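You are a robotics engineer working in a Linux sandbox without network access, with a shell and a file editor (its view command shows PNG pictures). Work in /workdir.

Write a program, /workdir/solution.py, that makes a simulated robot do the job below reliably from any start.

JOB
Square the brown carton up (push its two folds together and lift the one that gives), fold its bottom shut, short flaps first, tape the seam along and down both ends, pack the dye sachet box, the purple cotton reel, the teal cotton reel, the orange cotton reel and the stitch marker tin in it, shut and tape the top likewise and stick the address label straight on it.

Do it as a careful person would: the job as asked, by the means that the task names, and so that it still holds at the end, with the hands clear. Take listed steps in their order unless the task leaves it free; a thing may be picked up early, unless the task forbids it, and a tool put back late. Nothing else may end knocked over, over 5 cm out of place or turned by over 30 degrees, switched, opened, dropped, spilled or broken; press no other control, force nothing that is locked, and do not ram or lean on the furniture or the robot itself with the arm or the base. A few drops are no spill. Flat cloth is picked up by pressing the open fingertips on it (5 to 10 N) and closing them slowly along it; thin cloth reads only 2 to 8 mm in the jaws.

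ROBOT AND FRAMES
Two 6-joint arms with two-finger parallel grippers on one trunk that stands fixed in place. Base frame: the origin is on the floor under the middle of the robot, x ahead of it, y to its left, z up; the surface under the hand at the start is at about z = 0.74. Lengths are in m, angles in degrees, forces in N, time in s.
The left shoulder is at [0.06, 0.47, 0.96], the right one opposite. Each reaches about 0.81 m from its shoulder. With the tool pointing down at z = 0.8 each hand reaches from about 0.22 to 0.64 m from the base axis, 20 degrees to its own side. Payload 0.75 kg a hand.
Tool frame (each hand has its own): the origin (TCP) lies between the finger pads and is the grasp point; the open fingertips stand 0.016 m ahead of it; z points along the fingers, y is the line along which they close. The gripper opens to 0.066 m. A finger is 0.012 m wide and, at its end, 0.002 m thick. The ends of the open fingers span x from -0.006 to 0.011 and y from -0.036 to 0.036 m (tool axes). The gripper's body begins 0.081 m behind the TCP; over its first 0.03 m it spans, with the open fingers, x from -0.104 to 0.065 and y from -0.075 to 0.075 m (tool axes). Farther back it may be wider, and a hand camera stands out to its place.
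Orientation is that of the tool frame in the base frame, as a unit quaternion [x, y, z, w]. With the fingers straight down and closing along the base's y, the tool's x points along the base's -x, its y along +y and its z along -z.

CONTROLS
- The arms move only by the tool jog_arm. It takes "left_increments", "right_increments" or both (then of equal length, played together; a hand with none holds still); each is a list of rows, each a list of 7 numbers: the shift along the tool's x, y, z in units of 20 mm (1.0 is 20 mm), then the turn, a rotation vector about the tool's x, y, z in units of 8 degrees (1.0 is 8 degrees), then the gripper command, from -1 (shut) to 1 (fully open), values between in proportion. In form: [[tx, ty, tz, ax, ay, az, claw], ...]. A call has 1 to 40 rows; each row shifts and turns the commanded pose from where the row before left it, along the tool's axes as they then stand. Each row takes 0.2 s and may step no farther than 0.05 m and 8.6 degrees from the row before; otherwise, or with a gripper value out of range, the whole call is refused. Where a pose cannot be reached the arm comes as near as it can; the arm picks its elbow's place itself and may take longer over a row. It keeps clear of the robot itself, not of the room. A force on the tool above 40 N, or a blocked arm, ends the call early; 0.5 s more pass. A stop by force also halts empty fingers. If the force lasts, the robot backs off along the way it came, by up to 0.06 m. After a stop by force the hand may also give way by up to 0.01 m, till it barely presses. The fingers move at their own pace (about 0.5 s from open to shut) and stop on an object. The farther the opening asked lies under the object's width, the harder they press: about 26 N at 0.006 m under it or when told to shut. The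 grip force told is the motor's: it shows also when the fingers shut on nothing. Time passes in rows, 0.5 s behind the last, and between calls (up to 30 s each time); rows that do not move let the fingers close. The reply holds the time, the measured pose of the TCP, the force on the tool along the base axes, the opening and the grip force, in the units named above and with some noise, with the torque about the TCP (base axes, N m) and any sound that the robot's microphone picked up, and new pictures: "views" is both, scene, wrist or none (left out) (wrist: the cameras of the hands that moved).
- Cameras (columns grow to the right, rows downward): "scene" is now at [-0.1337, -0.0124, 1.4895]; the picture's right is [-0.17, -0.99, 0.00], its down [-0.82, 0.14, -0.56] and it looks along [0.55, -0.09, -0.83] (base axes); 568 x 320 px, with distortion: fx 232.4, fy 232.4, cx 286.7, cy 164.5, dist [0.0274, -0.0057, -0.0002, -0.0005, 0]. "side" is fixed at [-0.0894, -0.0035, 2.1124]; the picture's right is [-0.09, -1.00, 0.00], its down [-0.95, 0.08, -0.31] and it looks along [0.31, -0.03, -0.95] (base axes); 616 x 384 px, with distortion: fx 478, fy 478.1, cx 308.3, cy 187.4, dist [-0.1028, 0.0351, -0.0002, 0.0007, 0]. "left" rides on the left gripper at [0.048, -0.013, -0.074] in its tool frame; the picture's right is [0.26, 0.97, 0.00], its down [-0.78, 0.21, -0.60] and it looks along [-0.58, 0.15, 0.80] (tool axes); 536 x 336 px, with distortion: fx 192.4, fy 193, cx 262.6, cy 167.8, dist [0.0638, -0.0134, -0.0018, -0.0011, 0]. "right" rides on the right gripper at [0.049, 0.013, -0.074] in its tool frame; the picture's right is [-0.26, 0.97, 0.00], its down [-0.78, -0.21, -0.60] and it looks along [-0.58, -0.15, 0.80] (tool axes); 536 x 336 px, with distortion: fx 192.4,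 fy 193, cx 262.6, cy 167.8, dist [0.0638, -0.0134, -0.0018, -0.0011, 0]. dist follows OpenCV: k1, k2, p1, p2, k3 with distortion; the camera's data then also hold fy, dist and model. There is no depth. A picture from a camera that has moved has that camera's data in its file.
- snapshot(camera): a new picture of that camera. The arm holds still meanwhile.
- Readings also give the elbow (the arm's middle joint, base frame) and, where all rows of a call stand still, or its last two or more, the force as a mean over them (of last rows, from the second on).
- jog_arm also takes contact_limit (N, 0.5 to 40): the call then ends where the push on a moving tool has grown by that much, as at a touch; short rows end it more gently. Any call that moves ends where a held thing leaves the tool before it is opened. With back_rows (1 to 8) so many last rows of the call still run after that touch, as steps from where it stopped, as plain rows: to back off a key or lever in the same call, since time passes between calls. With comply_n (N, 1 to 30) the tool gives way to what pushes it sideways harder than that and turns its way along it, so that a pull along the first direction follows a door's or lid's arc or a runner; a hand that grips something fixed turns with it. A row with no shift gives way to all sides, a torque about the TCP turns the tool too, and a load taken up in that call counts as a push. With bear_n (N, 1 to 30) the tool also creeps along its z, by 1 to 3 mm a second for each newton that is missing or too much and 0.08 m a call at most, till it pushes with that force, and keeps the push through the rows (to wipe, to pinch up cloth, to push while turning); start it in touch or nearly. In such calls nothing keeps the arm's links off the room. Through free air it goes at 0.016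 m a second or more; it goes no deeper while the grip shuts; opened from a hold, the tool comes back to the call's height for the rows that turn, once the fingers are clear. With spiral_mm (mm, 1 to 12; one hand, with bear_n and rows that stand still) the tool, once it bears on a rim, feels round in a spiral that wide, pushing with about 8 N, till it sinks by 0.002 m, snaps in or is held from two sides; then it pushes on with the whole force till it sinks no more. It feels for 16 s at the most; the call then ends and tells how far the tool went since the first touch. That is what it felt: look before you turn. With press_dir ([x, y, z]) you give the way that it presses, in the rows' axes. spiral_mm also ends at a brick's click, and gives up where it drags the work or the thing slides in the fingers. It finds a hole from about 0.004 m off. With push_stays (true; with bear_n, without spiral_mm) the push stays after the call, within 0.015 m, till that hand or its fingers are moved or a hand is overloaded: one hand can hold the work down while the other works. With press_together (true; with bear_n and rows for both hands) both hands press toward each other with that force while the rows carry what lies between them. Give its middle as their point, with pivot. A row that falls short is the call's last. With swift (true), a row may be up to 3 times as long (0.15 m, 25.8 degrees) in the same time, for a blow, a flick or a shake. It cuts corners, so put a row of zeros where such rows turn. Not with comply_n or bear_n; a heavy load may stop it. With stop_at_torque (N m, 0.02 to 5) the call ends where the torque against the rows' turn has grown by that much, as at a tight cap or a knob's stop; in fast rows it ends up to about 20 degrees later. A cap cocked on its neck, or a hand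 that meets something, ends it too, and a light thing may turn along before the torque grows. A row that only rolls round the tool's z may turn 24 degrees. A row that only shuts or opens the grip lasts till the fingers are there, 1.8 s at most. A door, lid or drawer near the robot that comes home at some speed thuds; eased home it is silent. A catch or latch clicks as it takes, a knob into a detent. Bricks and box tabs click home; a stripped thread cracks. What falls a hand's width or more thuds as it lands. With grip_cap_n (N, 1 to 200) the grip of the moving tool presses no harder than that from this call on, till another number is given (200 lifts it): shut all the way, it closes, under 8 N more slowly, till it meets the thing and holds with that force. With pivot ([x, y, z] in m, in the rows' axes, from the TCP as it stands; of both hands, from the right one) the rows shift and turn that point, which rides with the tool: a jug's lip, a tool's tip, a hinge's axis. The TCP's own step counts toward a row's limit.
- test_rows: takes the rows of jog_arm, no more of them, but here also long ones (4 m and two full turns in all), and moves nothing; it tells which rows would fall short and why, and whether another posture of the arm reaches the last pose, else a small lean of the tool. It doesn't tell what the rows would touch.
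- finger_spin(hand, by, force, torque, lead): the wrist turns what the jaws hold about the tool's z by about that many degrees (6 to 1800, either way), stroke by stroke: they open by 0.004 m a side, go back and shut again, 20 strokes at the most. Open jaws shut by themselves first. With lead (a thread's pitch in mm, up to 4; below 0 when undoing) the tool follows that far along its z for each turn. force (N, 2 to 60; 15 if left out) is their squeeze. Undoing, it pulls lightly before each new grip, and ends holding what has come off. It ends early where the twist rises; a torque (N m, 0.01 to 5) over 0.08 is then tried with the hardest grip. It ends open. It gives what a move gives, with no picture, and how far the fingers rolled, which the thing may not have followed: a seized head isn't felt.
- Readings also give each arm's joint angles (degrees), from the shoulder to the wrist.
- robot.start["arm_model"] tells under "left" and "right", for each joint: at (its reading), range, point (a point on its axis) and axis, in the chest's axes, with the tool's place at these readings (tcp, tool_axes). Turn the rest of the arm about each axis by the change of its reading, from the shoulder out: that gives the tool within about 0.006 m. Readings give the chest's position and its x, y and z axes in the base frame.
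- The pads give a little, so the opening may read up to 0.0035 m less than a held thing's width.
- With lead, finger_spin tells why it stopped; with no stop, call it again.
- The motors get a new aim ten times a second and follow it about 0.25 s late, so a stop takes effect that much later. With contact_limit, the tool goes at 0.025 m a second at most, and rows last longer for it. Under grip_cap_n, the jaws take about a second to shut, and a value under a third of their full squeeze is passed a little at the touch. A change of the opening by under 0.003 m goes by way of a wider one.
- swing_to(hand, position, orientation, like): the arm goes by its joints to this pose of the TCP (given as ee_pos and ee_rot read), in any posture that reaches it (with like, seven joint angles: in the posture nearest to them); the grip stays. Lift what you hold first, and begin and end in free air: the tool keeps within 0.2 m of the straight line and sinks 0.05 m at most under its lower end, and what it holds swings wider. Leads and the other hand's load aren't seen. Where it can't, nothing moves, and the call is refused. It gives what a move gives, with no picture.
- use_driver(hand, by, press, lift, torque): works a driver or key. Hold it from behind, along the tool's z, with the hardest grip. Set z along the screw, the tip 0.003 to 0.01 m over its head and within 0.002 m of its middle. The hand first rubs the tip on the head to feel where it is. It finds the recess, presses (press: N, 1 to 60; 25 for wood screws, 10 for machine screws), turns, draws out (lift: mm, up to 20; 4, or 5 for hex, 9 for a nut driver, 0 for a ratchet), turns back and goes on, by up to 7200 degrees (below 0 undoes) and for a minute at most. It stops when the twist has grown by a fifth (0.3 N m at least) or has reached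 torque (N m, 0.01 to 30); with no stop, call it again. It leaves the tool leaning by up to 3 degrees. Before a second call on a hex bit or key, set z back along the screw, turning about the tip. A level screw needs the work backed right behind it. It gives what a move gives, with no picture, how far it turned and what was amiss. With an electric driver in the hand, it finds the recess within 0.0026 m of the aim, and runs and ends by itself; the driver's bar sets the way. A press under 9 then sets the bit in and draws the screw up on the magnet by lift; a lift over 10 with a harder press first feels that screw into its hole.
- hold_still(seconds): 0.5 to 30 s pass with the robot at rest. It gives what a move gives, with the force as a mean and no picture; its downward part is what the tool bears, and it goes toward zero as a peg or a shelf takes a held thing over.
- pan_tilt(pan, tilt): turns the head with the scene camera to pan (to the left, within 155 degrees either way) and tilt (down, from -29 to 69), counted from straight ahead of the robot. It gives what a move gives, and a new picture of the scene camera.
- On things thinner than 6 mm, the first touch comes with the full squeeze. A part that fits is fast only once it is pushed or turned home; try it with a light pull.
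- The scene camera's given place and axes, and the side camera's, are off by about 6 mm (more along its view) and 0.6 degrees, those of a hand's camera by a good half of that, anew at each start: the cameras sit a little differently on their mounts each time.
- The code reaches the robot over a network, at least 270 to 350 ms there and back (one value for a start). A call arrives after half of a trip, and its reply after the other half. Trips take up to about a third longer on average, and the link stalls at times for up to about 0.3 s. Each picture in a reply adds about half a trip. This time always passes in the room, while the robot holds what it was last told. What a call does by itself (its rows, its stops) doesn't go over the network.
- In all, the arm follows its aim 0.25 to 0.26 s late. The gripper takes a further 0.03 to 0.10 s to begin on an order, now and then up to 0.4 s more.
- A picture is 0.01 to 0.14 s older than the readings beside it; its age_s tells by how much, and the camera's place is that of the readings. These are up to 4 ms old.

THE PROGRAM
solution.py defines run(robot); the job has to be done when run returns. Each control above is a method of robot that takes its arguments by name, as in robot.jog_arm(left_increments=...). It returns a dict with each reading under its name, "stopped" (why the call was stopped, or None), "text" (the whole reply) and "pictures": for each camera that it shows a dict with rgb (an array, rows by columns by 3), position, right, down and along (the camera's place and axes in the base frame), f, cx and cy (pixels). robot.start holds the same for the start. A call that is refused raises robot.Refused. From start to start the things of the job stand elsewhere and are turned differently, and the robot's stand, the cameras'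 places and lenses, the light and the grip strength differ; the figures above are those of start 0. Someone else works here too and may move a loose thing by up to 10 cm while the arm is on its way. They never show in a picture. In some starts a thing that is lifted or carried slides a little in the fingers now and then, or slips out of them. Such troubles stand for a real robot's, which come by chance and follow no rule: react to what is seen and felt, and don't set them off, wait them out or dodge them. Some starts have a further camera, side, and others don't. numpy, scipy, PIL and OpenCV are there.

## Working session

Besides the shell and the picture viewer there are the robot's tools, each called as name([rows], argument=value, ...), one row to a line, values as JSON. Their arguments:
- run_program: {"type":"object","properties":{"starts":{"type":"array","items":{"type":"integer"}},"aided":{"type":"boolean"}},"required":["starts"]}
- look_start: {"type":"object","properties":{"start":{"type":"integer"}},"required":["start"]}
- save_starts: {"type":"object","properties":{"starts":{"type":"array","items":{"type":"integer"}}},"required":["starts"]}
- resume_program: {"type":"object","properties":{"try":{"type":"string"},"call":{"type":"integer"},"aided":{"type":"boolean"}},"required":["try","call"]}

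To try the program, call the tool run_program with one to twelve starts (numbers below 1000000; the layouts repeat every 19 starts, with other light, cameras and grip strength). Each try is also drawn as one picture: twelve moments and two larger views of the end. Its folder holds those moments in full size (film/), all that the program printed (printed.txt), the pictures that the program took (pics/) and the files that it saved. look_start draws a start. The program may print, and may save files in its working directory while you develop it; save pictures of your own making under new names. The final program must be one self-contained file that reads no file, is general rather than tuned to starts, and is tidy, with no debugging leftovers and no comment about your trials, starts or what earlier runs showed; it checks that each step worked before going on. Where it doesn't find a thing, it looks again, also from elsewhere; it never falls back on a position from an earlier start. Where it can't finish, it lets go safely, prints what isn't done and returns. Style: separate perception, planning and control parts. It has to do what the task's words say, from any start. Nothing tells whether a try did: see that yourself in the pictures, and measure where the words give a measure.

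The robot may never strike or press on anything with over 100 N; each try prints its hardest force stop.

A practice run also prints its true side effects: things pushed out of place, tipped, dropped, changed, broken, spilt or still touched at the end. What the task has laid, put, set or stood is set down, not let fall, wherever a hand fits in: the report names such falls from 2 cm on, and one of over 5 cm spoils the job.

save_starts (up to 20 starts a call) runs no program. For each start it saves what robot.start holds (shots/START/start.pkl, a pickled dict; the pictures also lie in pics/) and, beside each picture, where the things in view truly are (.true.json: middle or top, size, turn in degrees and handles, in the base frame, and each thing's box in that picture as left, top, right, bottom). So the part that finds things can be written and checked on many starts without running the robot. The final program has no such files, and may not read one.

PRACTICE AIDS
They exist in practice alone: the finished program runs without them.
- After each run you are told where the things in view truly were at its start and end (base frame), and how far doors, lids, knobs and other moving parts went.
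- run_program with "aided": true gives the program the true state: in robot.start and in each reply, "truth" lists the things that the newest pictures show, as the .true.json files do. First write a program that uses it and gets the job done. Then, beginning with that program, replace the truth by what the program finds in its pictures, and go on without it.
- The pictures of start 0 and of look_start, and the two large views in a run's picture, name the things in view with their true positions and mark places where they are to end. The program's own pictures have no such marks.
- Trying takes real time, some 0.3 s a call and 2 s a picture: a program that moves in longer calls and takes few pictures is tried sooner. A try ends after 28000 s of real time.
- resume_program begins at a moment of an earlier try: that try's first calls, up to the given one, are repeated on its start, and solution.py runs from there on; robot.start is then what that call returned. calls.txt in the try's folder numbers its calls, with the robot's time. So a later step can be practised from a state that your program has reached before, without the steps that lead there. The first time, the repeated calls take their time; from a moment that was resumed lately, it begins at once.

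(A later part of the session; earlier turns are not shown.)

```bash
cd /workdir; sed -n 1,400p dev/src/3_planning.py
```

```text
# ======================================================================================
# Planning
# ======================================================================================

# The longest step and the largest turn of one row.
BRISK, STEADY, CAREFUL, GENTLE = (0.035, 7.0), (0.015, 5.0), (0.01, 3.0), (0.006, 3.0)
DOWN = aimed((0, 0, 0), -Z, -X)
HOVER = 0.11
HOME = {side: shift(0.3, 0.58 * OUTWARD[side], 1.06) @ DOWN for side in SIDES}


@dataclass(frozen=True)
class Goal:
    """A TCP pose, the force to exert there at a point of the tool frame, and the opening.

    An opening of None keeps the one before.
    """
    pose: np.ndarray
    push: np.ndarray = field(default_factory=lambda: np.zeros(3))
    contact: np.ndarray = field(default_factory=lambda: np.zeros(3))
    opening: float | None = None

    def within(self, frame):
        """The goal in the base frame, if it is given in this frame."""
        return replace(self, pose=frame @ self.pose, push=frame[:3, :3] @ self.push)


@dataclass(frozen=True)
class Load:
    """A held thing: its weight, and its centre and outline in the tool frame."""
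    weight: float
    centre: np.ndarray
    points: np.ndarray

    def bulk(self, pose):
        """Small blocks on the outline, with the tool at a pose."""
        return [Box(pose @ shift(*point), np.full(3, 0.012)) for point in self.points]


# ---- Paths ---------------------------------------------------------------------------

def path_margin(side, poses):
    """The least joint margin along a path; negative also where a joint would have to wrap round."""
    joints = np.array([joints_for(side, pose) for pose in poses])
    if len(joints) > 1 and np.abs(np.diff(joints, axis=0)).max() > 180:
        return -180.0
    return min(joint_margin(row) for row in joints)


def check_path(side, poses, start_joints):
    """Raises unless the arm can follow the poses; it may come back from beyond its range."""
    allowed = min(0.0, joint_margin(start_joints) - 1)
    if path_margin(side, poses) < allowed or np.abs(joints_for(side, poses[0]) - start_joints).max() > 180:
        raise Unreachable(f"the {side} arm cannot reach {np.round(origin(poses[-1]), 2)}")


def straight_rows(starts, paths, pace):
    """One goal per row along straight lines; the hands pass their goals together."""
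    paths = {side: path if isinstance(path, list) else [path] for side, path in paths.items()}
    rows = {side: [] for side in paths}
    now = dict(starts)
    for index in range(max(map(len, paths.values()))):
        ends = {}
        for side, path in paths.items():
            end = path[min(index, len(path) - 1)]
            end = end if isinstance(end, Goal) else Goal(end)
            ends[side] = replace(end, opening=now[side].opening) if end.opening is None else end
        count = int(max(max(*np.divide(apart(now[side].pose, end.pose), pace), length(end.push - now[side].push) / 3)
                        for side, end in ends.items())) + 1
        for side, end in ends.items():
            start = now[side]
            rows[side] += [replace(end, pose=blend(start.pose, end.pose, share),
                                   push=start.push + share * (end.push - start.push),
                                   contact=end.contact if end.push.any() else start.contact)
                           for share in np.arange(1, count + 1) / count]
        now = ends
    return rows


def clearance(points, obstacles):
    return min(box.distance(points).min() for box in obstacles)


DETOURS = sorted(grid((0, -15, 15, -35, 35), (0, -8, -16, -28, -42, 12), (0, -15, 15, 35), (0,), (0, -30, 30), (0,)),
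                 key=lambda detour: length(detour * (1, 1, 1, 1, 0.6, 1)))


def joint_path(side, first, last, obstacles, outline):
    """Joint angles from first to last, with the least detour that keeps the arm off the obstacles."""
    def room(joints):
        points = arm_points(side, joints, outline)
        return np.array([box.distance(points).min() for box in obstacles])

    shares = np.linspace(0, 1, 8 + int(np.abs(last - first).max() / 8))[:, None]
    wanted = np.minimum(0.035, np.minimum(room(first) + 0.06 * shares, room(last) + 0.06 * (1 - shares)) - 0.006)
    low, high = np.min([JOINT_RANGE[0] + (0, 0, 12, 0, 0, 0), first, last], axis=0), np.max([JOINT_RANGE[1], first, last], axis=0)
    best, least = None, 0.025
    order = list(range(1, len(shares) - 1))
    for detour in DETOURS:
        path = np.clip(first + shares * (last - first) + np.minimum(1, 4 * np.minimum(shares, 1 - shares)) * detour, low, high)
        lack = 0.0
        for index in list(order):
            lack = max(lack, np.max(wanted[index] - room(path[index])))
            if lack >= least:
                order.sort(key=lambda other: abs(other - index))
                break
        else:
            best, least = path, lack - 0.002
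            if least <= 0:
                break
    if best is None:
        raise Unreachable(f"the {side} arm has no free way to {np.round(origin(tool_pose(side, last)), 2)}")
    say("      lack", round(least + 0.002, 3)) if least > 0.005 else None  #DEV
    return best


def joint_rows(side, start, pose, obstacles, load=None):
    """One goal per row along a free way in the joints' space."""
    outline = hand_points() if load is None else np.vstack([hand_points(), load.points])
    path = joint_path(side, joints_for(side, start.pose), joints_for(side, pose), obstacles, outline)
    poses = [tool_pose(side, joints) for joints in path]
    times = np.cumsum([0] + [np.max(np.divide(apart(a, b), BRISK)) for a, b in itertools.pairwise(poses)])
    ticks = np.linspace(0, times[-1], int(times[-1]) + 2)[1:-1]
    rows = np.column_stack([np.interp(ticks, times, column) for column in path.T])
    return [Goal(step, opening=start.opening) for step in [tool_pose(side, joints) for joints in rows] + [pose]]


def viewpoint(side, eye, target, roll):
    """The TCP pose with the hand's camera at eye, looking at target, rolled about that line."""
    sight = aimed(eye, np.asarray(target) - eye, X + 0.01 * Y) @ turn(Z, roll)
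    return sight @ inverse(aimed(CAMERA_PLACE[side], CAMERA_AXIS[side], -X))


def calibration_poses(side, target, count=8):
    """Poses that see the target from postures as different as may be, in an order with short ways."""
    poses = []
    for x, y, z, roll in grid((0.2, 0.28, 0.36), (-0.06, 0.04, 0.14, 0.24), (0.98, 1.06), range(0, 360, 30)):
        pose = viewpoint(side, np.array([x, target[1] + y * OUTWARD[side], z]), target, roll)
        hand, joints = apply(pose, hand_points()), joints_for(side, pose)
        easy = joint_margin(joints) > 12 and joints[2] < 135 and abs(joints[3]) < 110
        if easy and hand[:, 2].min() > 0.89 and hand[:, 0].max() < 0.5:
            poses.append(pose)
    if len(poses) < count:
        raise Unreachable(f"the {side} hand cannot look at the carton")
    joints = np.array([joints_for(side, pose) for pose in poses]) * (1, 1, 1, 1, 1, 0.5)
    home = joints_for(side, HOME[side]) * (1, 1, 1, 1, 1, 0.5)
    chosen = [np.argmin(length(joints - home))]
    while len(chosen) < count:
        chosen.append(np.argmax(length(joints[:, None] - joints[chosen]).min(axis=1)))
    order = min(itertools.permutations(chosen),
                key=lambda way: np.abs(np.diff([home, *joints[list(way)], home], axis=0)).max(axis=1).sum())
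    return [poses[index] for index in order]


def lookout(side, target, eyes, obstacles, near=None):
    """The pose nearest to near that sees the target from the first of the eyes that allows one."""
    near = joints_for(side, HOME[side] if near is None else near)
    for eye in eyes:
        poses = [viewpoint(side, np.array(eye, float), target, roll) for roll in range(0, 360, 15)]
        poses = [pose for pose in poses if joint_margin(joints_for(side, pose)) > 3
                 and clearance(apply(pose, hand_points()), obstacles) > 0.02]
        if poses:
            return min(poses, key=lambda pose: length(joints_for(side, pose) - near))
    raise Unreachable(f"the {side} hand cannot look at {np.round(target, 2)}")


# ---- Handling the carton with both hands ---------------------------------------------
# The left hand works at the carton's -x end, the right one at its +x end.

def both(goal_at, stages):
    """A path for each hand: goal_at(end, *stage) for all stages, where end is -1 or 1."""
    return {side: [goal_at(-OUTWARD[side], *stage) for stage in stages] for side in SIDES}


def between(first, second, count):
    return [blend(first, second, share) for share in np.arange(1, count + 1) / count]


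def edge_goal(point, inward, tilt, push):
    """The open fingertips side by side, tilted from straight down towards inward; level, they end on the point."""
    edge = np.array([FINGER_WIDTH / 2 * (1 if tilt > 90 else -1), 0, FINGERTIP])
    point = point - edge[0] * Z
    pose = aimed(point, sin(tilt) * inward - cos(tilt) * Z, -cos(tilt) * inward - sin(tilt) * Z) @ shift(*-edge)
    return Goal(pose, push, edge, FULL_OPENING)


def press_goal(frame, point, inward, lean, force):
    """The open fingertips side by side on something level."""
    pose = fingertips(point + FINGER_WIDTH / 2 * sin(lean) * Z, sin(lean) * inward - cos(lean) * Z, -inward)
    return Goal(pose, -force * Z, FINGERTIP * Z, FULL_OPENING).within(frame)


def sliding_goals(start, goal):
    """The right hand presses on the carton and draws a frame on its top from start to goal: approach, drag and way up."""
    def goal_at(frame, height, force, drag=0.0):
        press = press_goal(frame, height * Z, -X, 14, force)
        return replace(press, push=press.push + drag * unit(origin(goal) - origin(start)))

    return ([goal_at(start, 0.08, 0), goal_at(start, 0.015, 0)],
            [goal_at(start, 0, 10), goal_at(start, 0, 10, 5), goal_at(goal, 0, 10, 5), goal_at(goal, 0, 10), goal_at(goal, 0.012, 0)],
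            [goal_at(goal, 0.08, 0)])


def fold_goals(bed, stages):
    """Holds the two outer folds of the lying tube.

    A stage gives the skew, how far the lower long wall is raised about the fold that stays on the
    table, the tilts of the two hands, their squeeze, and how far they stay out from and above the folds.
    """
    def goal_at(end, skew, raised, tilts, force, gap=0.0, lift=0.0):
        pivot = np.array([HALF_LENGTH - CARD, 0, CARD])
        folds = {-1: pivot + 2 * (HALF_LENGTH - CARD) * (sin(raised) * Z - cos(raised) * X),
                 1: pivot + 2 * (HALF_WIDTH - CARD) * (sin(skew - raised) * Z + cos(skew - raised) * X)}
        inward, tilt = unit(folds[-end] - folds[end]), tilts[int(end > 0)]
        point = folds[end] + end * gap * X + (lift + 0.005 * ramp(tilt, 45, 85)) * Z
        point[2] = max(point[2], FINGER_WIDTH * sin(tilt)) - FINGER_WIDTH / 2
        weight = 1.5 * Z * (end < 0 and raised == 0 and force > 0)
        return edge_goal(point, -end * X, tilt, force * inward - weight).within(bed)
    return both(goal_at, stages)


# Card springs back, so the tube is opened well beyond square before it is let go.
FOLD_APPROACH = [(0, 0, (14, 14), 0, 0.015, 0.06), (0, 0, (14, 14), 0, 0.015, 0.004)]
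FOLD_PRISE = [(1.3, 0, (14, 14), 0), (1.3, 0, (14, 14), 12), (10, 0, (14, 14), 12), (10, 0, (14, 14), 18),
              (20, 0, (14, 14), 14), (35, 0, (20, 20), 9)]
FOLD_OVERBEND = [(50, 0, (30, 30), 6), (75, 8, (50, 40), 4), (100, 26, (75, 55), 3), (130, 43, (90, 70), 3), (142, 49, (90, 75), 2),
                 (115, 24, (75, 60), 2), (98, 4, (52, 50), 1), (85, 0, (45, 45), 0, 0.012, 0.01)]
FOLD_LEAVE = [(85, 0, (45, 45), 0, 0.03, 0.06)]


def wall_goals(stages):
    """Presses the open fingertips on the middles of both short walls.

    A stage gives the frame in the tube's middle, the hands' tilt in it, their squeeze and their gap.
    """
    def goal_at(end, frame, tilt, force, gap=0.0):
        return edge_goal(end * (HALF_LENGTH + gap) * X, -end * X, tilt, -end * force * X).within(frame)
    return both(goal_at, stages)


WALL_SQUEEZE = 7.0


def turning_over(start, goal, tilts, roll):
    """Takes the tube by its short walls, rolls it in the air and sets it down.

    Start and goal are the frames of the grip, with the hands' tilts in them. Returns the stages
    of four parts: approach, squeeze and lift, roll and set down, let go.
    """
    unrolled = shift(*np.array([0.34, goal[1, 3], 0.98]) - origin(goal)) @ goal @ turn(X, roll)
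    approach = [(shift(z=0.05) @ start, tilts[0], 0, 0.03), (start, tilts[0], 0, 0.015)]
    squeeze = [(start, tilts[0], 0), (start, tilts[0], WALL_SQUEEZE), (shift(z=0.02) @ start, tilts[0], WALL_SQUEEZE)]
    lifted = shift(z=0.1) @ start
    carry = [(frame, tilts[0], WALL_SQUEEZE) for frame in [lifted] + between(lifted, unrolled, 6)]
    carry += [(unrolled @ turn(X, -angle), 90, WALL_SQUEEZE) for angle in np.linspace(0, roll, 7)]
    carry += [(shift(z=height) @ goal, tilts[1], WALL_SQUEEZE) for height in (0.07, 0.015)]
    release = [(goal, tilts[1], WALL_SQUEEZE), (goal, tilts[1], 0), (goal, tilts[1], 0, 0.03),
               (shift(z=0.06) @ goal, tilts[1], 0, 0.045)]
    return approach, squeeze, carry, release


def standing_up(lying, standing):
    return turning_over(lying.pose @ turn(X, -90), standing.pose @ turn(X, -90), (65, 90), 90)


def turning_upright(bottom_up, upright):
    return turning_over(bottom_up.pose @ shift(z=-0.012), upright.pose @ shift(z=0.012) @ turn(X, 180), (50, 130), 180)


PINCH_OPENING = 0.058


def short_flap_goals(stages):
    """Straddles both short walls from above.

    A stage gives the rim's frame, how far the middle between the fingertips is inside of and above
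    the flap's hinge, and the opening.
    """
    def goal_at(end, rim, inside, height, opening):
        point = (end * (HALF_LENGTH - CARD - inside), 0.01, height)
        return Goal(fingertips(point, sin(10) * Y - cos(10) * Z, -Y), opening=opening).within(rim)
    return both(goal_at, stages)


def short_flap_fold(rim):
    """The inner fingers sweep the flaps in and down; pinched flat to the walls, they stay folded.

    Returns the stages of the approach, the sweep and the pinch.
    """
    sweep = [(-0.03, 0.04), (0, 0.04), (0.02, 0.034), (0.034, 0.018), (0.04, -0.002), (0.032, -0.027)]
    return ([(rim, -0.075, height, PINCH_OPENING) for height in (0.09, 0.04)],
            [(rim, inside - PINCH_OPENING / 2, height, PINCH_OPENING) for inside, height in sweep],
            [(rim, 0.002, -0.027, opening) for opening in (0.05, 0.04, 0.03, 0.02, 0.01, 0, 0, 0)])


def short_flap_carry(rim, goal):
    """Returns the stages that carry the pinched carton to another rim frame, and that let it go there."""
    lifted = [shift(z=0.015) @ frame for frame in [rim] + between(rim, goal, 10)]
    return ([(frame, 0.002, -0.027, 0) for frame in lifted + [goal]],
            [(goal, 0.002, -0.027, opening) for opening in (0.033, 0.05, 0.05)] + [(goal, 0.002, 0.03, 0.05), (goal, -0.06, 0.04, 0.05)])


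FLAP_REACH = 0.057


def long_flap_place(inward, angle, reach):
    """A point in the middle plane of a long flap, and the way that it goes when the flap is folded in."""
    hinge = -(HALF_WIDTH - CARD / 2) * inward - CARD / 2 * Z
    return hinge + reach * (cos(angle) * Z + sin(angle) * inward), cos(angle) * inward - sin(angle) * Z


def long_flap_goals(rim, stages):
    """Pushes both long flaps in with the open fingertips: the left hand the one at +y.

    A stage gives the flaps' angle, the force on them, and how far the fingertips stay off the flaps
    and beyond their usual place on them.
    """
    def goal_at(end, angle, force, gap=0.0, beyond=0.0):
        point, normal = long_flap_place(end * Y, angle, FLAP_REACH + beyond)
        lean = 44 - 12 * end
        pose = fingertips(point - (0.0055 + gap) * normal, sin(lean) * end * Y - cos(lean) * Z, -end * Y)
        return Goal(pose, force * normal, FINGERTIP * Z, FULL_OPENING).within(rim)
    return both(goal_at, stages)


def spreading_goals(rim, stages):
    """Pushes both long flaps out with the shut fingertips, the left hand the one at -y; the stages are as above."""
    def goal_at(end, angle, force, gap=0.0, beyond=0.0):
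        point, normal = long_flap_place(-end * Y, angle, FLAP_REACH + beyond)
        pose = fingertips(point + (0.0055 + gap) * normal, -0.2 * end * Y - 0.45 * end * X - Z, -end * Y)
        return Goal(pose, -force * normal, FINGERTIP * Z, 0.0).within(rim)
    return both(goal_at, stages)


def creasing_force(angle, rest=0.0):
    """What it takes to bend a long flap from where it rests to an angle."""
    return 0.008 * min(abs(angle - rest), 8 + 0.39 * abs(angle)) / FLAP_REACH


def long_flap_fold(start):
    """The stages of the approach to flaps that stand at the start angle, of the fold, and of the way back."""
    return ([(start, 0, 0.04, 0.05), (start, 0, 0.02)],
            [(angle, creasing_force(angle, start)) for angle in np.linspace(start, 90, 14)],
            [(angle, creasing_force(max(angle, 45), 45)) for angle in range(83, 20, -10)] + [(20, 0, 0.05, 0.04)])


def long_flap_spread():
    """The like stages for bending the upright flaps out, to make room for the hand that packs."""
    return ([(0, 0, 0.01, 0.06), (0, 0, 0.01, 0.008)],
            [(angle, creasing_force(angle), 0, 0.008 * (1 + angle / 80)) for angle in np.linspace(0, -80, 11)],
            [(angle, creasing_force(min(angle, -42), -42)) for angle in range(-72, -20, 10)] + [(-22, 0, 0, 0.06)])


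# ---- Picking and packing -------------------------------------------------------------

# Where each thing goes: along and across the carton from its middle, the height of what it stands on, and
# the hand's turn and tilt. All keep to the middle, since the short flaps sweep through the ends when they are folded.
SLOTS = {"dye sachet box": (-0.029, -0.031, 0.005, -90, -16), "purple cotton reel": (0.026, -0.043, 0.005, -90, -20),
         "teal cotton reel": (0.022, 0.012, 0.005, 68, -10), "orange cotton reel": (-0.022, 0.043, 0.005, 108, -20),
         "stitch marker tin": (0.0, 0.0275, 0.006 + REEL[2], 90, -12)}
ITEM_LOAD = Load(0.3, np.zeros(3), grid((-0.04, 0.04), (-0.025, 0.025), (0.04,)))


def item_grip(name, tilt):
    """The TCP's pose in a thing's frame: from above, across its width, tilted about the line between the fingers."""
    return shift(z=max(ITEMS[name][2] - 0.018, 0.01)) @ DOWN @ turn(Y, tilt) @ shift(z=-FINGERTIP)


def hover(pose):
    """Where the hand's camera has a thing in view before it is taken."""
    return pose @ shift(z=-HOVER)


def wide_enough(name):
    """The opening with which the fingers go round a thing."""
    return min(ITEMS[name][1] + 0.016, FULL_OPENING)


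def grasp_ease(pose, opening, obstacles):
    """1 or more where the left hand has room enough to come, take a thing and lift it; negative where it cannot."""
    margin = path_margin("left", [hover(pose), pose, shift(z=0.06) @ pose])
    if margin < 0:
        return margin
    hand = hand_points(opening)
    passed = np.vstack([apply(step, hand) for step in (pose, pose @ shift(z=-0.03), hover(pose), shift(z=0.03) @ pose, shift(z=0.06) @ pose)])
    above_table = apply(pose, hand[hand[:, 2] < -0.04])[:, 2].min() - TABLE - 0.012
    return min(min(clearance(passed, obstacles), above_table) / 0.005, margin / 4)


def item_grasp(name, place, tilt, obstacles):
    """The pose that takes a thing with the most room for the left hand and its joints, and its ease."""
    yaws = (0, 180) if name in TURNS else range(0, 360, 15)
    poses = [place @ turn(Z, yaw) @ item_grip(name, tilt) for yaw in yaws]
    return max(((pose, min(grasp_ease(pose, wide_enough(name), obstacles), 4)) for pose in poses),
               key=lambda entry: entry[1] - abs(joints_for("left", entry[0])[5]) / 400)


def packing_way(carton, name):
```

```bash
cd /workdir; sed -n 401,730p dev/src/3_planning.py
```

```text
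    """The poses that take a thing from above the flaps down to its slot."""
    along, across, height, yaw, tilt = SLOTS[name]
    floor = carton.pose @ shift(z=-WALL / 2 - CARD / 2)
    return [floor @ placed(x, across, z, yaw) @ item_grip(name, tilt)
            for x, z in ((min(along, -0.02), WALL + FLAP + 0.012), (along, height + 0.06), (along, height))]


# ---- Taping --------------------------------------------------------------------------
# The right hand draws the gun from the carton's +x end to its -x end.

GUN_WEIGHT, GUN_CENTRE = 4.5, np.array([0.03, 0.0, 0.0])


def handle_grip(slant):
    """The TCP's pose in the gun's frame, the fingers slanted towards the roller."""
    return aimed((-0.055, GUN_HANDLE[1], -0.008), sin(slant) * X - cos(slant) * Z, X)


# Lifted, the gun sinks in the fingers until its handle lies against the hand.
HANGING_GRIP = handle_grip(49)


def gun_grasp(place, obstacles):
    """The TCP's pose on the lying gun that is nearest to the hanging grip."""
    for slant, askew in sorted(grid((44, 35, 25, 15, 5), (0, -5, 5, -10, 10, -14, 14)), key=lambda pair: 2 * abs(pair[1]) - pair[0]):
        grip = handle_grip(slant)
        pose = place @ shift(z=GUN_SIZE[2] / 2) @ placed(*origin(grip), askew) @ shift(*-origin(grip)) @ grip
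        if path_margin("right", between(shift(z=0.17) @ pose, pose, 8)) > 3 and clearance(arm_points("right", joints_for("right", pose), hand_points()), obstacles) > 0.012:
            return pose
    raise Unreachable("the right hand cannot grasp the tape gun")


def gun_view(place, grasp):
    """Where the hand's camera has the gun in view before it is taken."""
    return shift(*0.04 * place[:3, 0] + 0.15 * Z) @ grasp


def gun_load(grip):
    def drum(centre, radius, half, count):
        return np.array([centre + (radius * cos(angle), radius * sin(angle), side)
                         for angle in np.arange(count) * 360 / count for side in (-half, half)])

    outline = np.vstack([grid((-0.15, -0.1), (-0.028, -0.006), (-0.016, 0.016)), drum(GUN_HUB, ROLL_RADIUS, 0.025, 12),
                         drum(GUN_ROLLER, ROLLER_RADIUS, 0.028, 6), [(0.09, -0.052, -0.029)]])
    return Load(GUN_WEIGHT, apply(inverse(grip), GUN_CENTRE), apply(inverse(grip), outline))


def roller_goal(rim, grip, along, height, lean, push=(0.0, 0.0), aside=0.0):
    """The roller's axle across the seam; the handle leans forward from upright; push is along and up."""
    gun = aimed((along, aside, height), -Y, sin(lean) * X - cos(lean) * Z) @ shift(*-GUN_ROLLER)
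    return Goal(gun @ grip, np.array([push[0], 0, push[1]]), apply(inverse(grip), GUN_ROLLER)).within(rim)


def roller_goals(rim, grip, stages):
    return [roller_goal(rim, grip, *stage) for stage in stages]


TAPE_BESIDE = (0.12, 0.03, 0, (0, 0), -0.16)
TAPE_READY = [(0.145, -0.01, 0, (0, 0), -0.11), (0.145, -0.035, -2)]
TAPE_FAR_WALL = [(0.135, -0.045, -4), (0.128, -0.045, -4, (-9, 0)), (0.128, 0.0, -4, (-9, 0))]
TAPE_FAR_HALF = [(0.127, 0.012, -2, (-5, 0)), (0.122, 0.022, 2, (-1, 0)), (0.104, 0.02, 6), (0.102, 0.015, 8, (-1, -10)),
                 (0.06, 0.015, 14, (-1, -10)), (0.0, 0.015, 16, (-1, -10))]
TAPE_NEAR_HALF = [(-0.115, 0.015, 20, (-1, -10)), (-0.14, 0.012, 26, (0, -3))]
TAPE_NEAR_WALL = [(-0.145, 0.005, 47), (-0.138, 0.0, 54), (-0.128, 0.0, 57, (9, -1)), (-0.128, -0.04, 57, (9, 0))]
TAPE_CUT = [(-0.126, -0.048, 38, (12, 0))]
TAPE_LEAVE = [(-0.135, -0.05, 40), (-0.15, -0.04, 40), (-0.15, 0.05, 35)]


def seam_hold(rim, along=-0.075):
    """Holds both long flaps down near the end where the tape finishes."""
    return [press_goal(rim, np.array([along, 0, height]), X, 45, force)
            for height, force in ((0.1, 0), (0.06, 0), (0.0, 16))]


def side_hold(rim):
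    """Holds the carton beside the gun's way."""
    return [press_goal(rim, np.array([-0.01, aside, height]), -Y, 50, force)
            for aside, height, force in ((0.09, 0.05, 0), (0.06, 0.015, 0), (0.06, 0.0, 20))]


# ---- The label -----------------------------------------------------------------------
# Its frame has x from the end that stands out of the feeder to the other end.

LABEL_ON_RIM = shift(y=0.03)
PINCHED = 0.014 - LABEL_LENGTH / 2


def label_goals(frame, askew, stages):
    """The left hand's fingers above one another; a stage gives their tips' place along and above the label, their pitch and the opening."""
    return [Goal(shift(along, 0, height) @ turn(Z, askew) @ fingertips((0, 0, 0), cos(pitch) * X - sin(pitch) * Z, -Y), opening=opening).within(frame)
            for along, height, pitch, opening in stages]


LABEL_APPROACH = [(PINCHED - 0.04, 0.06, 19, 0.02), (PINCHED - 0.03, 0, 19, 0.02)]
LABEL_PINCH = [(PINCHED, 0, 19, 0.02)] + [(PINCHED, 0, 19, 0.0)] * 4
LABEL_PEEL = [(PINCHED - 0.005, 0.02, 19, 0.0), (PINCHED - 0.01, 0.05, 19, 0.0), (PINCHED - 0.03, 0.11, 15, 0.0)]
LABEL_ARRIVE = [(-0.034, 0.1, 15, 0.0), (-0.034, 0.06, 15, 0.0)]
LABEL_LAY = [(-0.034, 0.044, 15, 0.0), (-0.039, 0.03, 17, 0.0), (-0.0425, 0.016, 21, 0.0), (PINCHED, 0.007, 26, 0.0)]
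LABEL_LEAVE = [(PINCHED, 0.01, 26, 0.008)] * 3 + [(-0.072, 0.012, 31, 0.008), (-0.085, 0.03, 34, 0.008), (-0.09, 0.07, 30, 0.008)]
LABEL_LOAD = Load(0.0, np.zeros(3), grid((-0.038, 0.038), (0, 0.03), (0.06, 0.11)))


def smoothing_goals(frame, stages):
    """The right hand's fingertips side by side on the label; a stage gives their place along and above it, and their force."""
    return [replace(press_goal(frame, np.array([along, 0, height]), -X, 30, force), opening=0.045) for along, height, force in stages]


SMOOTH_READY = [(0.11, 0.07, 0)]
SMOOTH_HOLD = [(0.02, 0.04, 0), (0.02, 0.012, 0), (0.02, 0, 18)]
SMOOTH_RUB = [(0.02, 0, 6), (-0.052, 0, 6), (0.058, 0, 6), (0.058, 0.015, 0)]


# ---- Choosing the places of the work -------------------------------------------------

@dataclass(frozen=True)
class Sweep:
    """What some work needs round its place: the hands' poses, and points that hands, gun and carton pass through."""
    paths: list
    points: np.ndarray

    @classmethod
    def of(cls, cartons, *works, held=()):
        """Each work is a path of goals for one hand or both; held lists the points of what the right one holds in the last."""
        paths, points = [], [place_points(carton.panels(), *edge_points(carton.panels(), 0.02)[:2]) for carton in cartons]
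        for work in works:
            for side, goals in work.items():
                paths.append((side, [goal.pose for goal in goals]))
                for row in straight_rows({side: goals[0]}, {side: goals}, (0.03, 12))[side]:
                    points.append(apply(row.pose, hand_points(row.opening or 0.0)))
                    if work is works[-1] and len(held):
                        points.append(apply(row.pose, held))
        points = np.vstack(points)
        return cls(paths, points[np.unique(np.round(points / 0.012), axis=0, return_index=True)[1]])

    def margin(self, place):
        return min(path_margin(side, [place @ pose for pose in poses]) for side, poses in self.paths)

    def room(self, place, obstacles):
        return clearance(apply(place, self.points), obstacles)


@cache
def squaring_sweep():
    bed = np.eye(4)
    tube = lying_carton(bed, 87)
    return Sweep.of([lying_carton(bed, skew) for skew in (FLAT_SKEW, 45, 87)],
                    fold_goals(bed, FOLD_APPROACH + FOLD_PRISE + FOLD_OVERBEND + FOLD_LEAVE),
                    wall_goals(standing_up(tube, tube)[0]))


def on_table(upper, lower):
    """The standing carton, in the frame of its place."""
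    carton = replace(standing_carton(np.eye(4), lower), upper=upper)
    return replace(carton, pose=shift(z=-TABLE) @ carton.pose)


@cache
def packing_sweep():
    tube, upright, spread = on_table((0,) * 4, (0,) * 4), on_table((0,) * 4, SHUT), on_table((-80, 0, -80, 0), SHUT)
    slots = [{"left": [Goal(pose) for pose in packing_way(upright, name)]} for name in ITEMS]
    return Sweep.of([tube, upright, spread], wall_goals(standing_up(tube, tube)[3]), wall_goals(turning_upright(upright, upright)[3]),
                    spreading_goals(upright.rim, sum(long_flap_spread(), [])), *slots,
                    *(short_flap_goals(sum(short_flap_fold(carton.rim), [])) for carton in (tube, upright)))


@cache
def taping_sweep(bottom_up):
    carton = on_table(SHUT, (0,) * 4 if bottom_up else SHUT)
    rim = carton.rim
    works = [short_flap_goals(short_flap_carry(rim, rim)[1]), long_flap_goals(rim, sum(long_flap_fold(0 if bottom_up else -37), [])),
             {"left": seam_hold(rim)}, {"left": side_hold(rim)}]
    if bottom_up:
        works.append(wall_goals(turning_upright(carton, carton)[0]))
    stages = [TAPE_BESIDE] + TAPE_READY + TAPE_FAR_WALL + TAPE_FAR_HALF + TAPE_NEAR_HALF + TAPE_NEAR_WALL + TAPE_CUT + TAPE_LEAVE
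    return Sweep.of([carton], *works, {"right": roller_goals(rim, HANGING_GRIP, stages)}, held=gun_load(HANGING_GRIP).points)


@cache
def peeling_sweep(askew):
    return Sweep.of([], {"left": label_goals(shift(z=LABEL_HEIGHT - TABLE), askew, LABEL_APPROACH + LABEL_PINCH + LABEL_PEEL)})


@cache
def labelling_sweep(askew):
    carton = on_table(SHUT, SHUT)
    label = carton.rim @ LABEL_ON_RIM
    return Sweep.of([carton], {"left": label_goals(label, askew, LABEL_ARRIVE + LABEL_LAY + LABEL_LEAVE)},
                    {"left": seam_hold(carton.rim, -0.095)[1:]}, {"right": smoothing_goals(label, SMOOTH_READY + SMOOTH_HOLD + SMOOTH_RUB)})


def flat_outline(bed):
    return apply(bed, grid(np.linspace(0.001 - HALF_LENGTH, 2 * HALF_WIDTH + HALF_LENGTH, 20), np.linspace(-1, 1, 14) * (WALL / 2 + FLAP), (CARD,)))


def footprint(place):
    return apply(place, grid(np.linspace(-1, 1, 12) * HALF_LENGTH, np.linspace(-1, 1, 9) * HALF_WIDTH, (0.02,)))


def overhang(place, table):
    return max(0.0, table.corners()[:, 0].min() - footprint(place)[:, 0].min())


def best_place(sweep, candidates, fixed, cost):
    """The place at the least cost among those that leave the joints and the sweep the most room."""
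    def merit(place):
        ease = min(sweep.margin(place) / 6, 1)
        return -np.inf if ease < 0 else min(ease, sweep.room(place, fixed) / 0.018) - cost(place)
    best = max(candidates, key=merit)
    if sweep.margin(best) < 0:
        raise Unreachable("there is no place on the table where both arms can work")
    return best


def places_on(xs, ys, yaws):
    return [placed(x, y, TABLE, yaw) for x, y, yaw in grid(xs, ys, yaws)]


@dataclass(frozen=True)
class Stations:
    """Where the carton is squared, where it is stood and packed, and where its bottom and its top are taped."""
    bed: np.ndarray
    pack: np.ndarray
    bottom: np.ndarray
    top: np.ndarray

    def busy(self, bed=None):
        """The points near the table that the work passes through; bed is where the carton lies, if it still does."""
        points = [apply(self.pack, packing_sweep().points), apply(self.bottom, taping_sweep(True).points)]
        points += [footprint(place) for place in between(self.pack, self.bottom, 6)]
        if bed is not None:
            points += [apply(self.bed, squaring_sweep().points), flat_outline(blend(bed, self.bed, 0.5)), flat_outline(self.bed)]
        points = np.vstack(points)
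        return points[points[:, 2] < TABLE + REEL[2] + 0.015]


def choose_bed(bed, places):
    """Where the flat carton is best squared: where it lies, if that will do."""
    fixed = bulks(places, *ITEMS) + [BASE_PLATE]
    beds = [bed] + places_on(np.arange(0.315, 0.45, 0.01), np.arange(-0.19, 0.06, 0.02), (-90,))
    return best_place(squaring_sweep(), beds, fixed, lambda place: 0.45 * (place is not bed) + 0.5 * apart(place, bed)[0])


def choose_stations(bed, places, table):
    fixed = bulks(places, *ITEMS) + [BASE_PLATE]
    pack = best_place(packing_sweep(), places_on(np.arange(0.28, 0.345, 0.01), np.arange(-0.03, 0.025, 0.01), (-97, -90, -84)), fixed,
                      lambda place: 4 * overhang(place, table) + 2 * origin(place)[1])
    candidates = places_on(np.arange(0.31, 0.365, 0.005), np.arange(-0.115, -0.05, 0.01), (-42, -39, -36, -33))
    bottom, top = (best_place(taping_sweep(bottom_up), candidates, fixed, lambda place: overhang(place, table) + origin(place)[1])
                   for bottom_up in (True, False))
    return Stations(choose_bed(bed, places), pack, bottom, top)


def choose_labelling(place, places, table):
    """How far askew the fingers take the label, and where the carton stands meanwhile: at its present place, if that will do."""
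    fixed, feeder = bulks(places) + [BASE_PLATE], places["address label"]

    def merit(option):
        askew, spot = option
        peeling, labelling = peeling_sweep(askew), labelling_sweep(askew)
        ease = min(peeling.margin(feeder) / 6, peeling.room(feeder, [block(spot, (2 * HALF_LENGTH, 2 * HALF_WIDTH, WALL + 2 * CARD))]) / 0.02, 1)
        if ease > 0:
            ease = min(ease, labelling.margin(spot) / 6, labelling.room(spot, fixed) / 0.012)
        return ease - abs(askew) / 80 - 0.3 * (spot is not place) - 0.5 * apart(spot, place)[0] - 4 * overhang(spot, table)

    spots = [place] + places_on(np.arange(0.3, 0.39, 0.02), np.arange(-0.27, -0.06, 0.02), (heading(place),))
    return max(itertools.product(range(10, -41, -10), spots), key=merit)


# ---- Moving things out of the way ----------------------------------------------------

TILTS = (0, -12, 12, -24, 24, -35, 35, -45, -6, 6, -18, 18, -30, 30, -40, 21, -21)


@dataclass(frozen=True)
class Clearing:
    """Plans where the things wait: out of the busy points, and where they can be taken for packing."""
    busy: np.ndarray
    table: Box
    carton: Box
    open_carton: Box

    def misplaced(self, places):
        """The things that cannot stay where they are."""
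        return [name for name in ITEMS if name in places and not self.fine(name, places, 0.8)]

    def fine(self, name, places, ease=1.3):
        packed = list(ITEMS)[:list(ITEMS).index(name) + 1]
        around = bulks(places, *packed) + [BASE_PLATE, self.open_carton]
        return clearance(self.busy, bulk(name, places[name])) > 0.008 and item_grasp(name, places[name], SLOTS[name][4], around)[1] >= ease

    def spots(self, name, places):
        """Free places for a thing: first those with room all round, and of them the nearest."""
        near, left = self.table.corners()[:, 0].min(), self.table.corners()[:, 1].max()
        others, spots = bulks(places, name) + [self.carton], []
        for spot in places_on(np.arange(near + 0.015, 0.6, 0.015), np.arange(left - 0.03, 0, -0.015), (0, 45, 90, 135) if name in TURNS else (0,)):
            outline = apply(spot, grid((-1, 0, 1), (-1, 0, 1), (0.5,)) * ITEMS[name] * (0.5, 0.5, 1))
            gaps = np.array([clearance(self.busy, bulk(name, spot)) - 0.018, clearance(outline, others) - 0.008,
                             left - outline[:, 1].max(), outline[:, 0].min() - near + 0.015])
            if gaps.min() > 0:
                spots.append((np.minimum(gaps, 0.022).sum() - 0.03 * length(origin(spot) - (0.35, 0.2, TABLE)), spot))
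        return [spot for _, spot in sorted(spots, key=lambda entry: -entry[0])]

    def move(self, name, places):
        """The hand's tilt and the place with which a thing can be moved and is then fine, and the ease of taking it."""
        around = bulks(places, name) + [BASE_PLATE, self.carton]
        eases = {}
        for tilt in TILTS:
            eases[tilt] = min(item_grasp(name, places[name], tilt, around)[1], 2)
            if list(eases.values()).count(2) == 3:
                break
        tilts = [tilt for tilt in sorted(eases, key=lambda tilt: -eases[tilt]) if eases[tilt] > 0]
        good = [other for other in ITEMS if other in places and other != name and self.fine(other, places)]
        for spot in self.spots(name, places)[:80] if tilts else []:
            after = {**places, name: spot}
            if all(self.fine(other, after) for other in [name] + good if length(origin(after[other]) - origin(spot)) < 0.16):
                for tilt in tilts[:3]:
                    if item_grasp(name, spot, tilt, around)[1] >= 1.2:
                        return tilt, spot, eases[tilt]
        return None

    def next_move(self, places):
        """The name, the hand's tilt and the new place of the thing to move next; None if none need or can be."""
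        best = None
        for name in self.misplaced(places):
            move = self.move(name, places)
            if move is not None and (best is None or move[2] > best[3]):
                best = (name, *move)
                if move[2] >= 2:
                    break
        return best and best[:3]
```

```bash
cd /workdir; cat dev/src/4_control.py; cat dev/harness.py; cat tools/mk.py
```

```text
# ======================================================================================
# Control
# ======================================================================================

# The joints are soft: degrees by which they give way under the arm's own weight, under
# friction, and for each newton metre that the tool exerts.
SAG = np.array([0.0, 1.68, 1.8, 5.9, 1.14, 0.0])
FRICTION = np.array([0.16, 0.21, 0.17, 0.17, 0.14, 0.12])
LOAD_FRICTION = np.array([0.0, 0.97, 0.71, 0.0, 1.3, 0.0])
SOFTNESS = np.array([0.74, 0.2, 0.2, 0.7, 0.3, 4.0])

ROW_SHIFT, ROW_TURN, CALL_ROWS = 0.02, 8.0, 40
LONGEST_ROW = (0.048, 8.3)


def lever(axes, points, place, force):
    """The torque about each joint of a force at a place."""
    return np.sum(np.cross(place - points, force) * axes, axis=1)


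class Hand:
    """One arm: where it is meant to be, and the command that brings its soft joints there."""

    def __init__(self, side):
        self.side = side
        self.offsets = np.zeros(6)
        self.goal = None
        self.joints = None
        self.commanded = None
        self.sense = np.zeros(6)
        self.trim = np.zeros(6)
        self.load = None

    def yield_of(self, joints, goal):
        """Degrees by which each joint stays behind its command, and its band of friction."""
        pose, axes, points = chain(self.side, joints)
        weight = (1.155 * lever(axes, points, points[2], -Z) * (np.arange(6) < 2)
                  + 0.064 * lever(axes, points, points[3], -Z)
                  + lever(axes, points, points[3] + 0.1 * pose[:3, 2], -Z))
        torque = lever(axes, points, apply(pose, goal.contact), goal.push)
        if self.load is not None:
            torque += lever(axes, points, apply(pose, self.load.centre), self.load.weight * Z)
        return SOFTNESS * torque - SAG * weight, FRICTION + LOAD_FRICTION * np.abs(weight)

    def command(self, goal):
        """Makes a goal the present one and returns the pose to command for it."""
        joints = joints_for(self.side, goal.pose)
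        self.sense = np.clip(self.sense + 5 * (joints - self.joints), -1, 1)
        self.goal, self.joints = goal, joints
        behind, friction = self.yield_of(joints, goal)
        return tool_pose(self.side, joints - self.offsets + behind + self.sense * friction + self.trim)


class Arms:
    """Moves both arms along paths of goals, given in true base coordinates."""

    def __init__(self, robot):
        self.robot = robot
        self.reading = robot.start
        self.hands = {side: Hand(side) for side in SIDES}
        self.sounds = []
        for side, hand in self.hands.items():
            hand.goal = Goal(self.pose(side), opening=FULL_OPENING)
            self._adopt_reading(side)

    # ---- Readings

    def read_pose(self, side):
        pose = shift(*self.reading[f"{side}_ee_pos"])
        pose[:3, :3] = Rotation.from_quat(self.reading[f"{side}_ee_rot"]).as_matrix()
        return pose

    def pose(self, side):
        """Where the TCP truly is."""
        return tool_pose(side, joints_for(side, self.read_pose(side)) + self.hands[side].offsets)

    def goal(self, side):
        return self.hands[side].goal

    def opening(self, side):
        return self.reading[f"{side}_opening"]

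    def torque(self, side):
        return np.array(self.reading[f"{side}_wrist_torque"])

    def snapshot(self, camera):
        """A new picture, and the joint readings of the arm that carries its camera."""
        reply = self.robot.snapshot(camera=camera)
        joints = joints_for(camera, self.read_pose(camera)) if camera in SIDES else None
        return reply["pictures"][camera], joints

    # ---- Moves

    def turn_head(self, pan, tilt):
        self._call(self.robot.pan_tilt, pan=pan, tilt=tilt)

    def wait(self, seconds):
        self._call(self.robot.hold_still, seconds=seconds)

    def swing(self, side, pose):
        """Lets the robot find its own way through free air to a pose."""
        hand = self.hands[side]
        hand.joints, hand.sense, hand.trim = joints_for(side, pose), np.zeros(6), np.zeros(6)
        target = hand.command(Goal(pose, opening=hand.goal.opening))
        self._call(self.robot.swing_to, hand=side, position=origin(target).tolist(),
                   orientation=Rotation.from_matrix(target[:3, :3]).as_quat().tolist(),
                   like=np.insert(hand.joints, 2, 0.0).tolist())
        hand.commanded = target

    def move(self, pace=BRISK, **paths):
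        """Moves one hand or both in straight lines through the given goals or poses."""
        self._play(straight_rows({side: self.goal(side) for side in paths}, paths, pace))

    def travel(self, obstacles, **poses):
        """Moves one hand or both by their joints, round the obstacles and a hand that stays."""
        for side, hand in self.hands.items():
            if side in poses:
                hand.trim = np.zeros(6)
            else:
                obstacles = obstacles + hand_bulk(hand.goal.pose) + (hand.load.bulk(hand.goal.pose) if hand.load else [])
        self._play({side: joint_rows(side, self.goal(side), pose, obstacles, self.hands[side].load)
                    for side, pose in poses.items()})

    def grip(self, rows=4, **openings):
        self._play({side: [replace(self.goal(side), opening=opening)] * rows for side, opening in openings.items()})

    def settle(self, *sides, within=0.0025):
        """Trims the commands of hands in free air until they read as being at their goals."""
        for _ in range(3):
            off = [side for side in sides if apart(self.pose(side), self.goal(side).pose)[0] > within]
            if not off:
                return
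            for side in off:
                hand = self.hands[side]
                error = np.clip(hand.joints - joints_for(side, self.pose(side)), -1.5, 1.5)
                hand.trim += error
                hand.sense = np.where(np.abs(error) > 0.05, np.sign(error), hand.sense)
            self._play({side: [self.goal(side)] * 2 for side in off})

    def _adopt_reading(self, side):
        """Takes the pose that a hand reads as its goal and command."""
        hand = self.hands[side]
        hand.goal = Goal(self.pose(side), opening=hand.goal.opening)
        hand.joints, hand.commanded = joints_for(side, hand.goal.pose), self.read_pose(side)
        hand.sense, hand.trim = np.zeros(6), np.zeros(6)

    def _call(self, control, **arguments):
        try:
            self.reading = control(**arguments)
        except self.robot.Refused as refusal:
            raise Unreachable(f"the robot refused a move ({refusal})") from refusal
        for line in self.reading["text"].splitlines():
            if line.startswith("heard:"):
                self.sounds += [sound.strip() for sound in line[len("heard:"):].split(",")]

    def _play(self, rows):
        """Plays one goal per row for each hand, split further where the robot's limits ask for it."""
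        for side, goals in rows.items():
            check_path(side, [goal.pose for goal in goals], self.hands[side].joints)
        increments = {side: [] for side in rows}
        for index in range(max(map(len, rows.values()))):
            goals = {side: path[min(index, len(path) - 1)] for side, path in rows.items()}
            spans = {side: (self.hands[side].commanded, self.hands[side].command(goal)) for side, goal in goals.items()}
            parts = int(max(np.max(np.divide(apart(*span), LONGEST_ROW)) for span in spans.values())) + 1
            for side, (start, end) in spans.items():
                stops = [blend(start, end, part / parts) for part in range(parts + 1)]
                for step in (inverse(a) @ b for a, b in itertools.pairwise(stops)):
                    claw = np.clip(2 * goals[side].opening / FULL_OPENING - 1, -1, 1)
                    increments[side].append([*origin(step) / ROW_SHIFT, *twist(step) / ROW_TURN, claw])
                self.hands[side].commanded = end
        for first in range(0, len(increments[next(iter(rows))]), CALL_ROWS):
            self._call(self.robot.jog_arm, **{f"{side}_increments": np.array(table[first:first + CALL_ROWS]).tolist()
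                                              for side, table in increments.items()})
            if self.reading["stopped"] or "out of reach" in self.reading["text"]:
                self._recover()

    def _recover(self):
        """After a move that ended early, makes both hands stay where they are."""
        reason = self.reading["stopped"] or "a pose was out of reach"
        for side in SIDES:
            self._adopt_reading(side)
        for side in SIDES:
            try:
                self.swing(side, self.goal(side).pose)
            except Unreachable:
                self._adopt_reading(side)
        raise Stopped(reason)


# ---- development harness (not part of the final program) ----
import pickle, base64, traceback, sys, time as _time, builtins
np.set_printoptions(precision=4, suppress=True, linewidth=220)
_LOG = open("log.txt", "w")
def say(*a):
    _LOG.write(" ".join(str(x) for x in a) + "\n"); _LOG.flush()
def _pack(o):
    if isinstance(o, (_Rec,)): return None
    if isinstance(o, dict): return {k: _pack(v) for k, v in o.items() if k != "pictures"}
    if isinstance(o, (list, tuple, set)): return type(o)(_pack(v) for v in o)
    if type(o).__name__ in globals() and hasattr(o, "__dict__"): return {"__c": type(o).__name__, "d": _pack(vars(o))}
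    return o
def _unpack(o):
    if isinstance(o, dict) and "__c" in o:
        x = object.__new__(globals()[o["__c"]]); x.__dict__.update(_unpack(o["d"])); return x
    if isinstance(o, dict): return {k: _unpack(v) for k, v in o.items()}
    if isinstance(o, (list, tuple, set)): return type(o)(_unpack(v) for v in o)
    return o
def _carton(T):
    o = [n[13:].replace(" flap", "").replace("bottom", "B").replace("top", "T").replace(" wall", "W").replace("front", "f").replace("back", "b").replace("left", "l").replace("right", "r").replace(" ", "") + "=%.0f" % t["now"] for n, t in T.items() if n.startswith("brown carton ") and "now" in t and abs(t["now"]) > 1.5]
    c, i = T.get("brown carton"), T.get("brown carton inside")
    return (f"in {i['top']} yaw {i['yaw']} " if i else "") + (f"tilt {c['tilt']} " if c else "") + " ".join(sorted(o))
class _Rec:
    def __init__(s, robot, n):
        s.robot, s.start, s.Refused, s.n, s.log, s.job, s.last = robot, robot.start, robot.Refused, n, [], None, robot.start
    def __getattr__(s, name):
        def call(**kw):
            if WATCH and name == "jog_arm": kw.setdefault("views", WATCH)
            s.n += 1
            try: r = getattr(s.robot, name)(**kw)
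            except s.Refused as e: say(s.n, "REFUSED", name, e); raise
            s.last = r
            f = sys._getframe(1); where = []
            while f and len(where) < 2:
                if not f.f_code.co_qualname.startswith(("Arms", "run", "_", "<")) and "<" not in f.f_code.co_name: where.append(f"{f.f_code.co_name}:{f.f_lineno}")
                f = f.f_back
            pics = {c: dict(p, rgb=cv2.imencode(".png", p["rgb"])[1].tobytes()) for c, p in (r.get("pictures") or {}).items()}
            job = s.job
            s.log.append(dict(n=s.n, name=name, where=where, r={k: v for k, v in r.items() if k != "pictures"}, pics=pics,
                              cal=job and _pack(job.calibration), goal=job and {h: _pack(job.arms.goal(h)) for h in SIDES}))
            if ("survey" in str(where) or where[0].startswith("travel") or name == "snapshot" and not WATCH) and not r.get("stopped") and "out of reach" not in r["text"]: return r
            line = f"{s.n} t{r.get('time_s',0):.0f} {where[0] if where else ''} {name[:4]}"
            if name == "snapshot": line += " " + kw["camera"]
            for h in SIDES:
                if job and (h + "_increments" in kw or kw.get("hand") == h):
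                    job.arms.reading = r; p, g = job.arms.pose(h), job.arms.goal(h).pose
                    line += f" | {h[0]} {np.round(origin(p), 3)} e{np.round((origin(p) - origin(g)) * 1000).astype(int)} r{apart(p, g)[1]:.1f}"
                    if job.arms.goal(h).push.any(): line += f" F{np.round(r[h + '_wrist_force']).astype(int)} T{length(r[h + '_wrist_torque']):.2f}"
                    if job.arms.goal(h).opening < 0.065: line += f" o{r[h + '_opening']:.4f}"
            say(line)
            for l in r["text"].split("\n"):
                if not l.startswith(("time_s", "left_", "right_", "chest", "head", "left joints", "right joints", "stops so")) and l.strip() and l not in ("stopped: None", "taken"): say("    TEXT", l[:200])
            T = {t["name"]: t for t in r.get("truth", [])}
            if pics and T and "survey" not in str(where) and _carton(T) not in ("", getattr(s, "_said", None)): s._said = _carton(T); say("      TRUE", s._said)
            return r
        call.__name__ = name
        return call
def print(*a):
    say("PRINT", *a); builtins.print(*a)
def run(robot):
    state = _unpack(pickle.loads(base64.b64decode(STATE))) if STATE else None
    rec = _Rec(robot, state["n"] if state else 0); marks = {}
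    if state:
        job = state["job"]; job.arms.robot = rec; job.arms.reading = robot.start
        for k, v in vars(Job(rec)).items(): job.__dict__.setdefault(k, v)
    else: job = Job(rec)
    rec.job = job
    try:
        for k, (name, step) in enumerate(job.steps() + [("end", lambda: None)]):
            if state and k < state["k"]: continue
            marks[k] = dict(k=k, n=rec.n, name=name, job=_pack(job))
            if k >= STOP: break
            say(f"== {k} {name} (call {rec.n})"); persist(step)
        if "extra" in globals():
            extra(job); marks[99] = dict(k=99, n=rec.n, name="extra", job=_pack(job))
    except Exception as e:
        say("EXC", type(e).__name__, str(e)[:130], "@", " ".join(f"{x.name}:{x.lineno}" for x in traceback.extract_tb(e.__traceback__)[2:]))
    finally:
        pickle.dump(dict(log=rec.log, marks=marks, job=_pack(job)), open("log.pkl", "wb"))
def gun_state(job):
    if not job.arms.robot.start.get("truth"): return say("   >>", job.arms.sounds)
    job.look("right"); g = {t["name"]: t for t in job.arms.robot.last.get("truth", [])}.get("red tape gun")
    if not g: return say("   >>", job.arms.sounds)
    d = np.array(g["handles"][0]) - g["centre"]; G0 = job.arms.pose("right") @ inverse(job.gun_grip)
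    def res(x):
        G = spin(x) @ G0
        return np.r_[(G[:3, :3] @ [-0.0934, -0.017, 0] - d) * 1000, np.degrees(np.arccos(np.clip(G[2, 2], -1, 1))) - g["tilt"], wrap(heading(G) - g["yaw"]) * np.hypot(G[0, 0], G[1, 0]) * 0.5]
    G = spin(least_squares(res, np.zeros(3) + 0.1).x) @ G0; G[:3, 3] = np.array(g["centre"])
    i = {t["name"]: t for t in job.arms.robot.last.get("truth", [])}.get("brown carton inside")
    L = inverse(job.carton.rim) @ G; B = inverse(job.carton.rim) @ G0
    say("   >> roller", np.round(apply(L, GUN_ROLLER) * 1000).astype(int), "believed", np.round(apply(B, GUN_ROLLER) * 1000).astype(int), "lean %.0f" % np.degrees(np.arctan2(L[0, 0], -L[2, 0])), job.arms.sounds)
# mk.py [final] [stop=N] [watch=scene|both] [from=RUN:STEP] [extra=file] -> solution.py
import sys,glob,pickle,base64,py_compile
o=dict(a.split('=') if '=' in a else (a,1) for a in sys.argv[1:])
src=''.join(open(f).read() for f in sorted(glob.glob('/workdir/dev/src/[1-5]_*.py')))
if 'final' in o: src=''.join(l for l in src.splitlines(True) if '#DEV' not in l)
else:
    st=None
    if 'from' in o:
        r,k=o['from'].split(':'); run=glob.glob(f'/workdir/runs/{r}*')[0]; D=pickle.load(open(run+'/log.pkl','rb')); m=dict(k=99,n=D['log'][-1]['n'],name='end',job=D['job']) if k=='end' else D['marks'][int(k)]
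        st=base64.b64encode(pickle.dumps(m)).decode(); print('resume',run.split('/')[-1],'call',m['n'],'step',m['name'])
    src+=open('/workdir/dev/harness.py').read()+f"\nSTOP={o.get('stop',99)}\nWATCH={o.get('watch')!r}\nSTATE={st!r}\n"
    if 'extra' in o: src+=open(o['extra']).read()
open('/workdir/solution.py','w').write(src); py_compile.compile('/workdir/solution.py',doraise=True)
```

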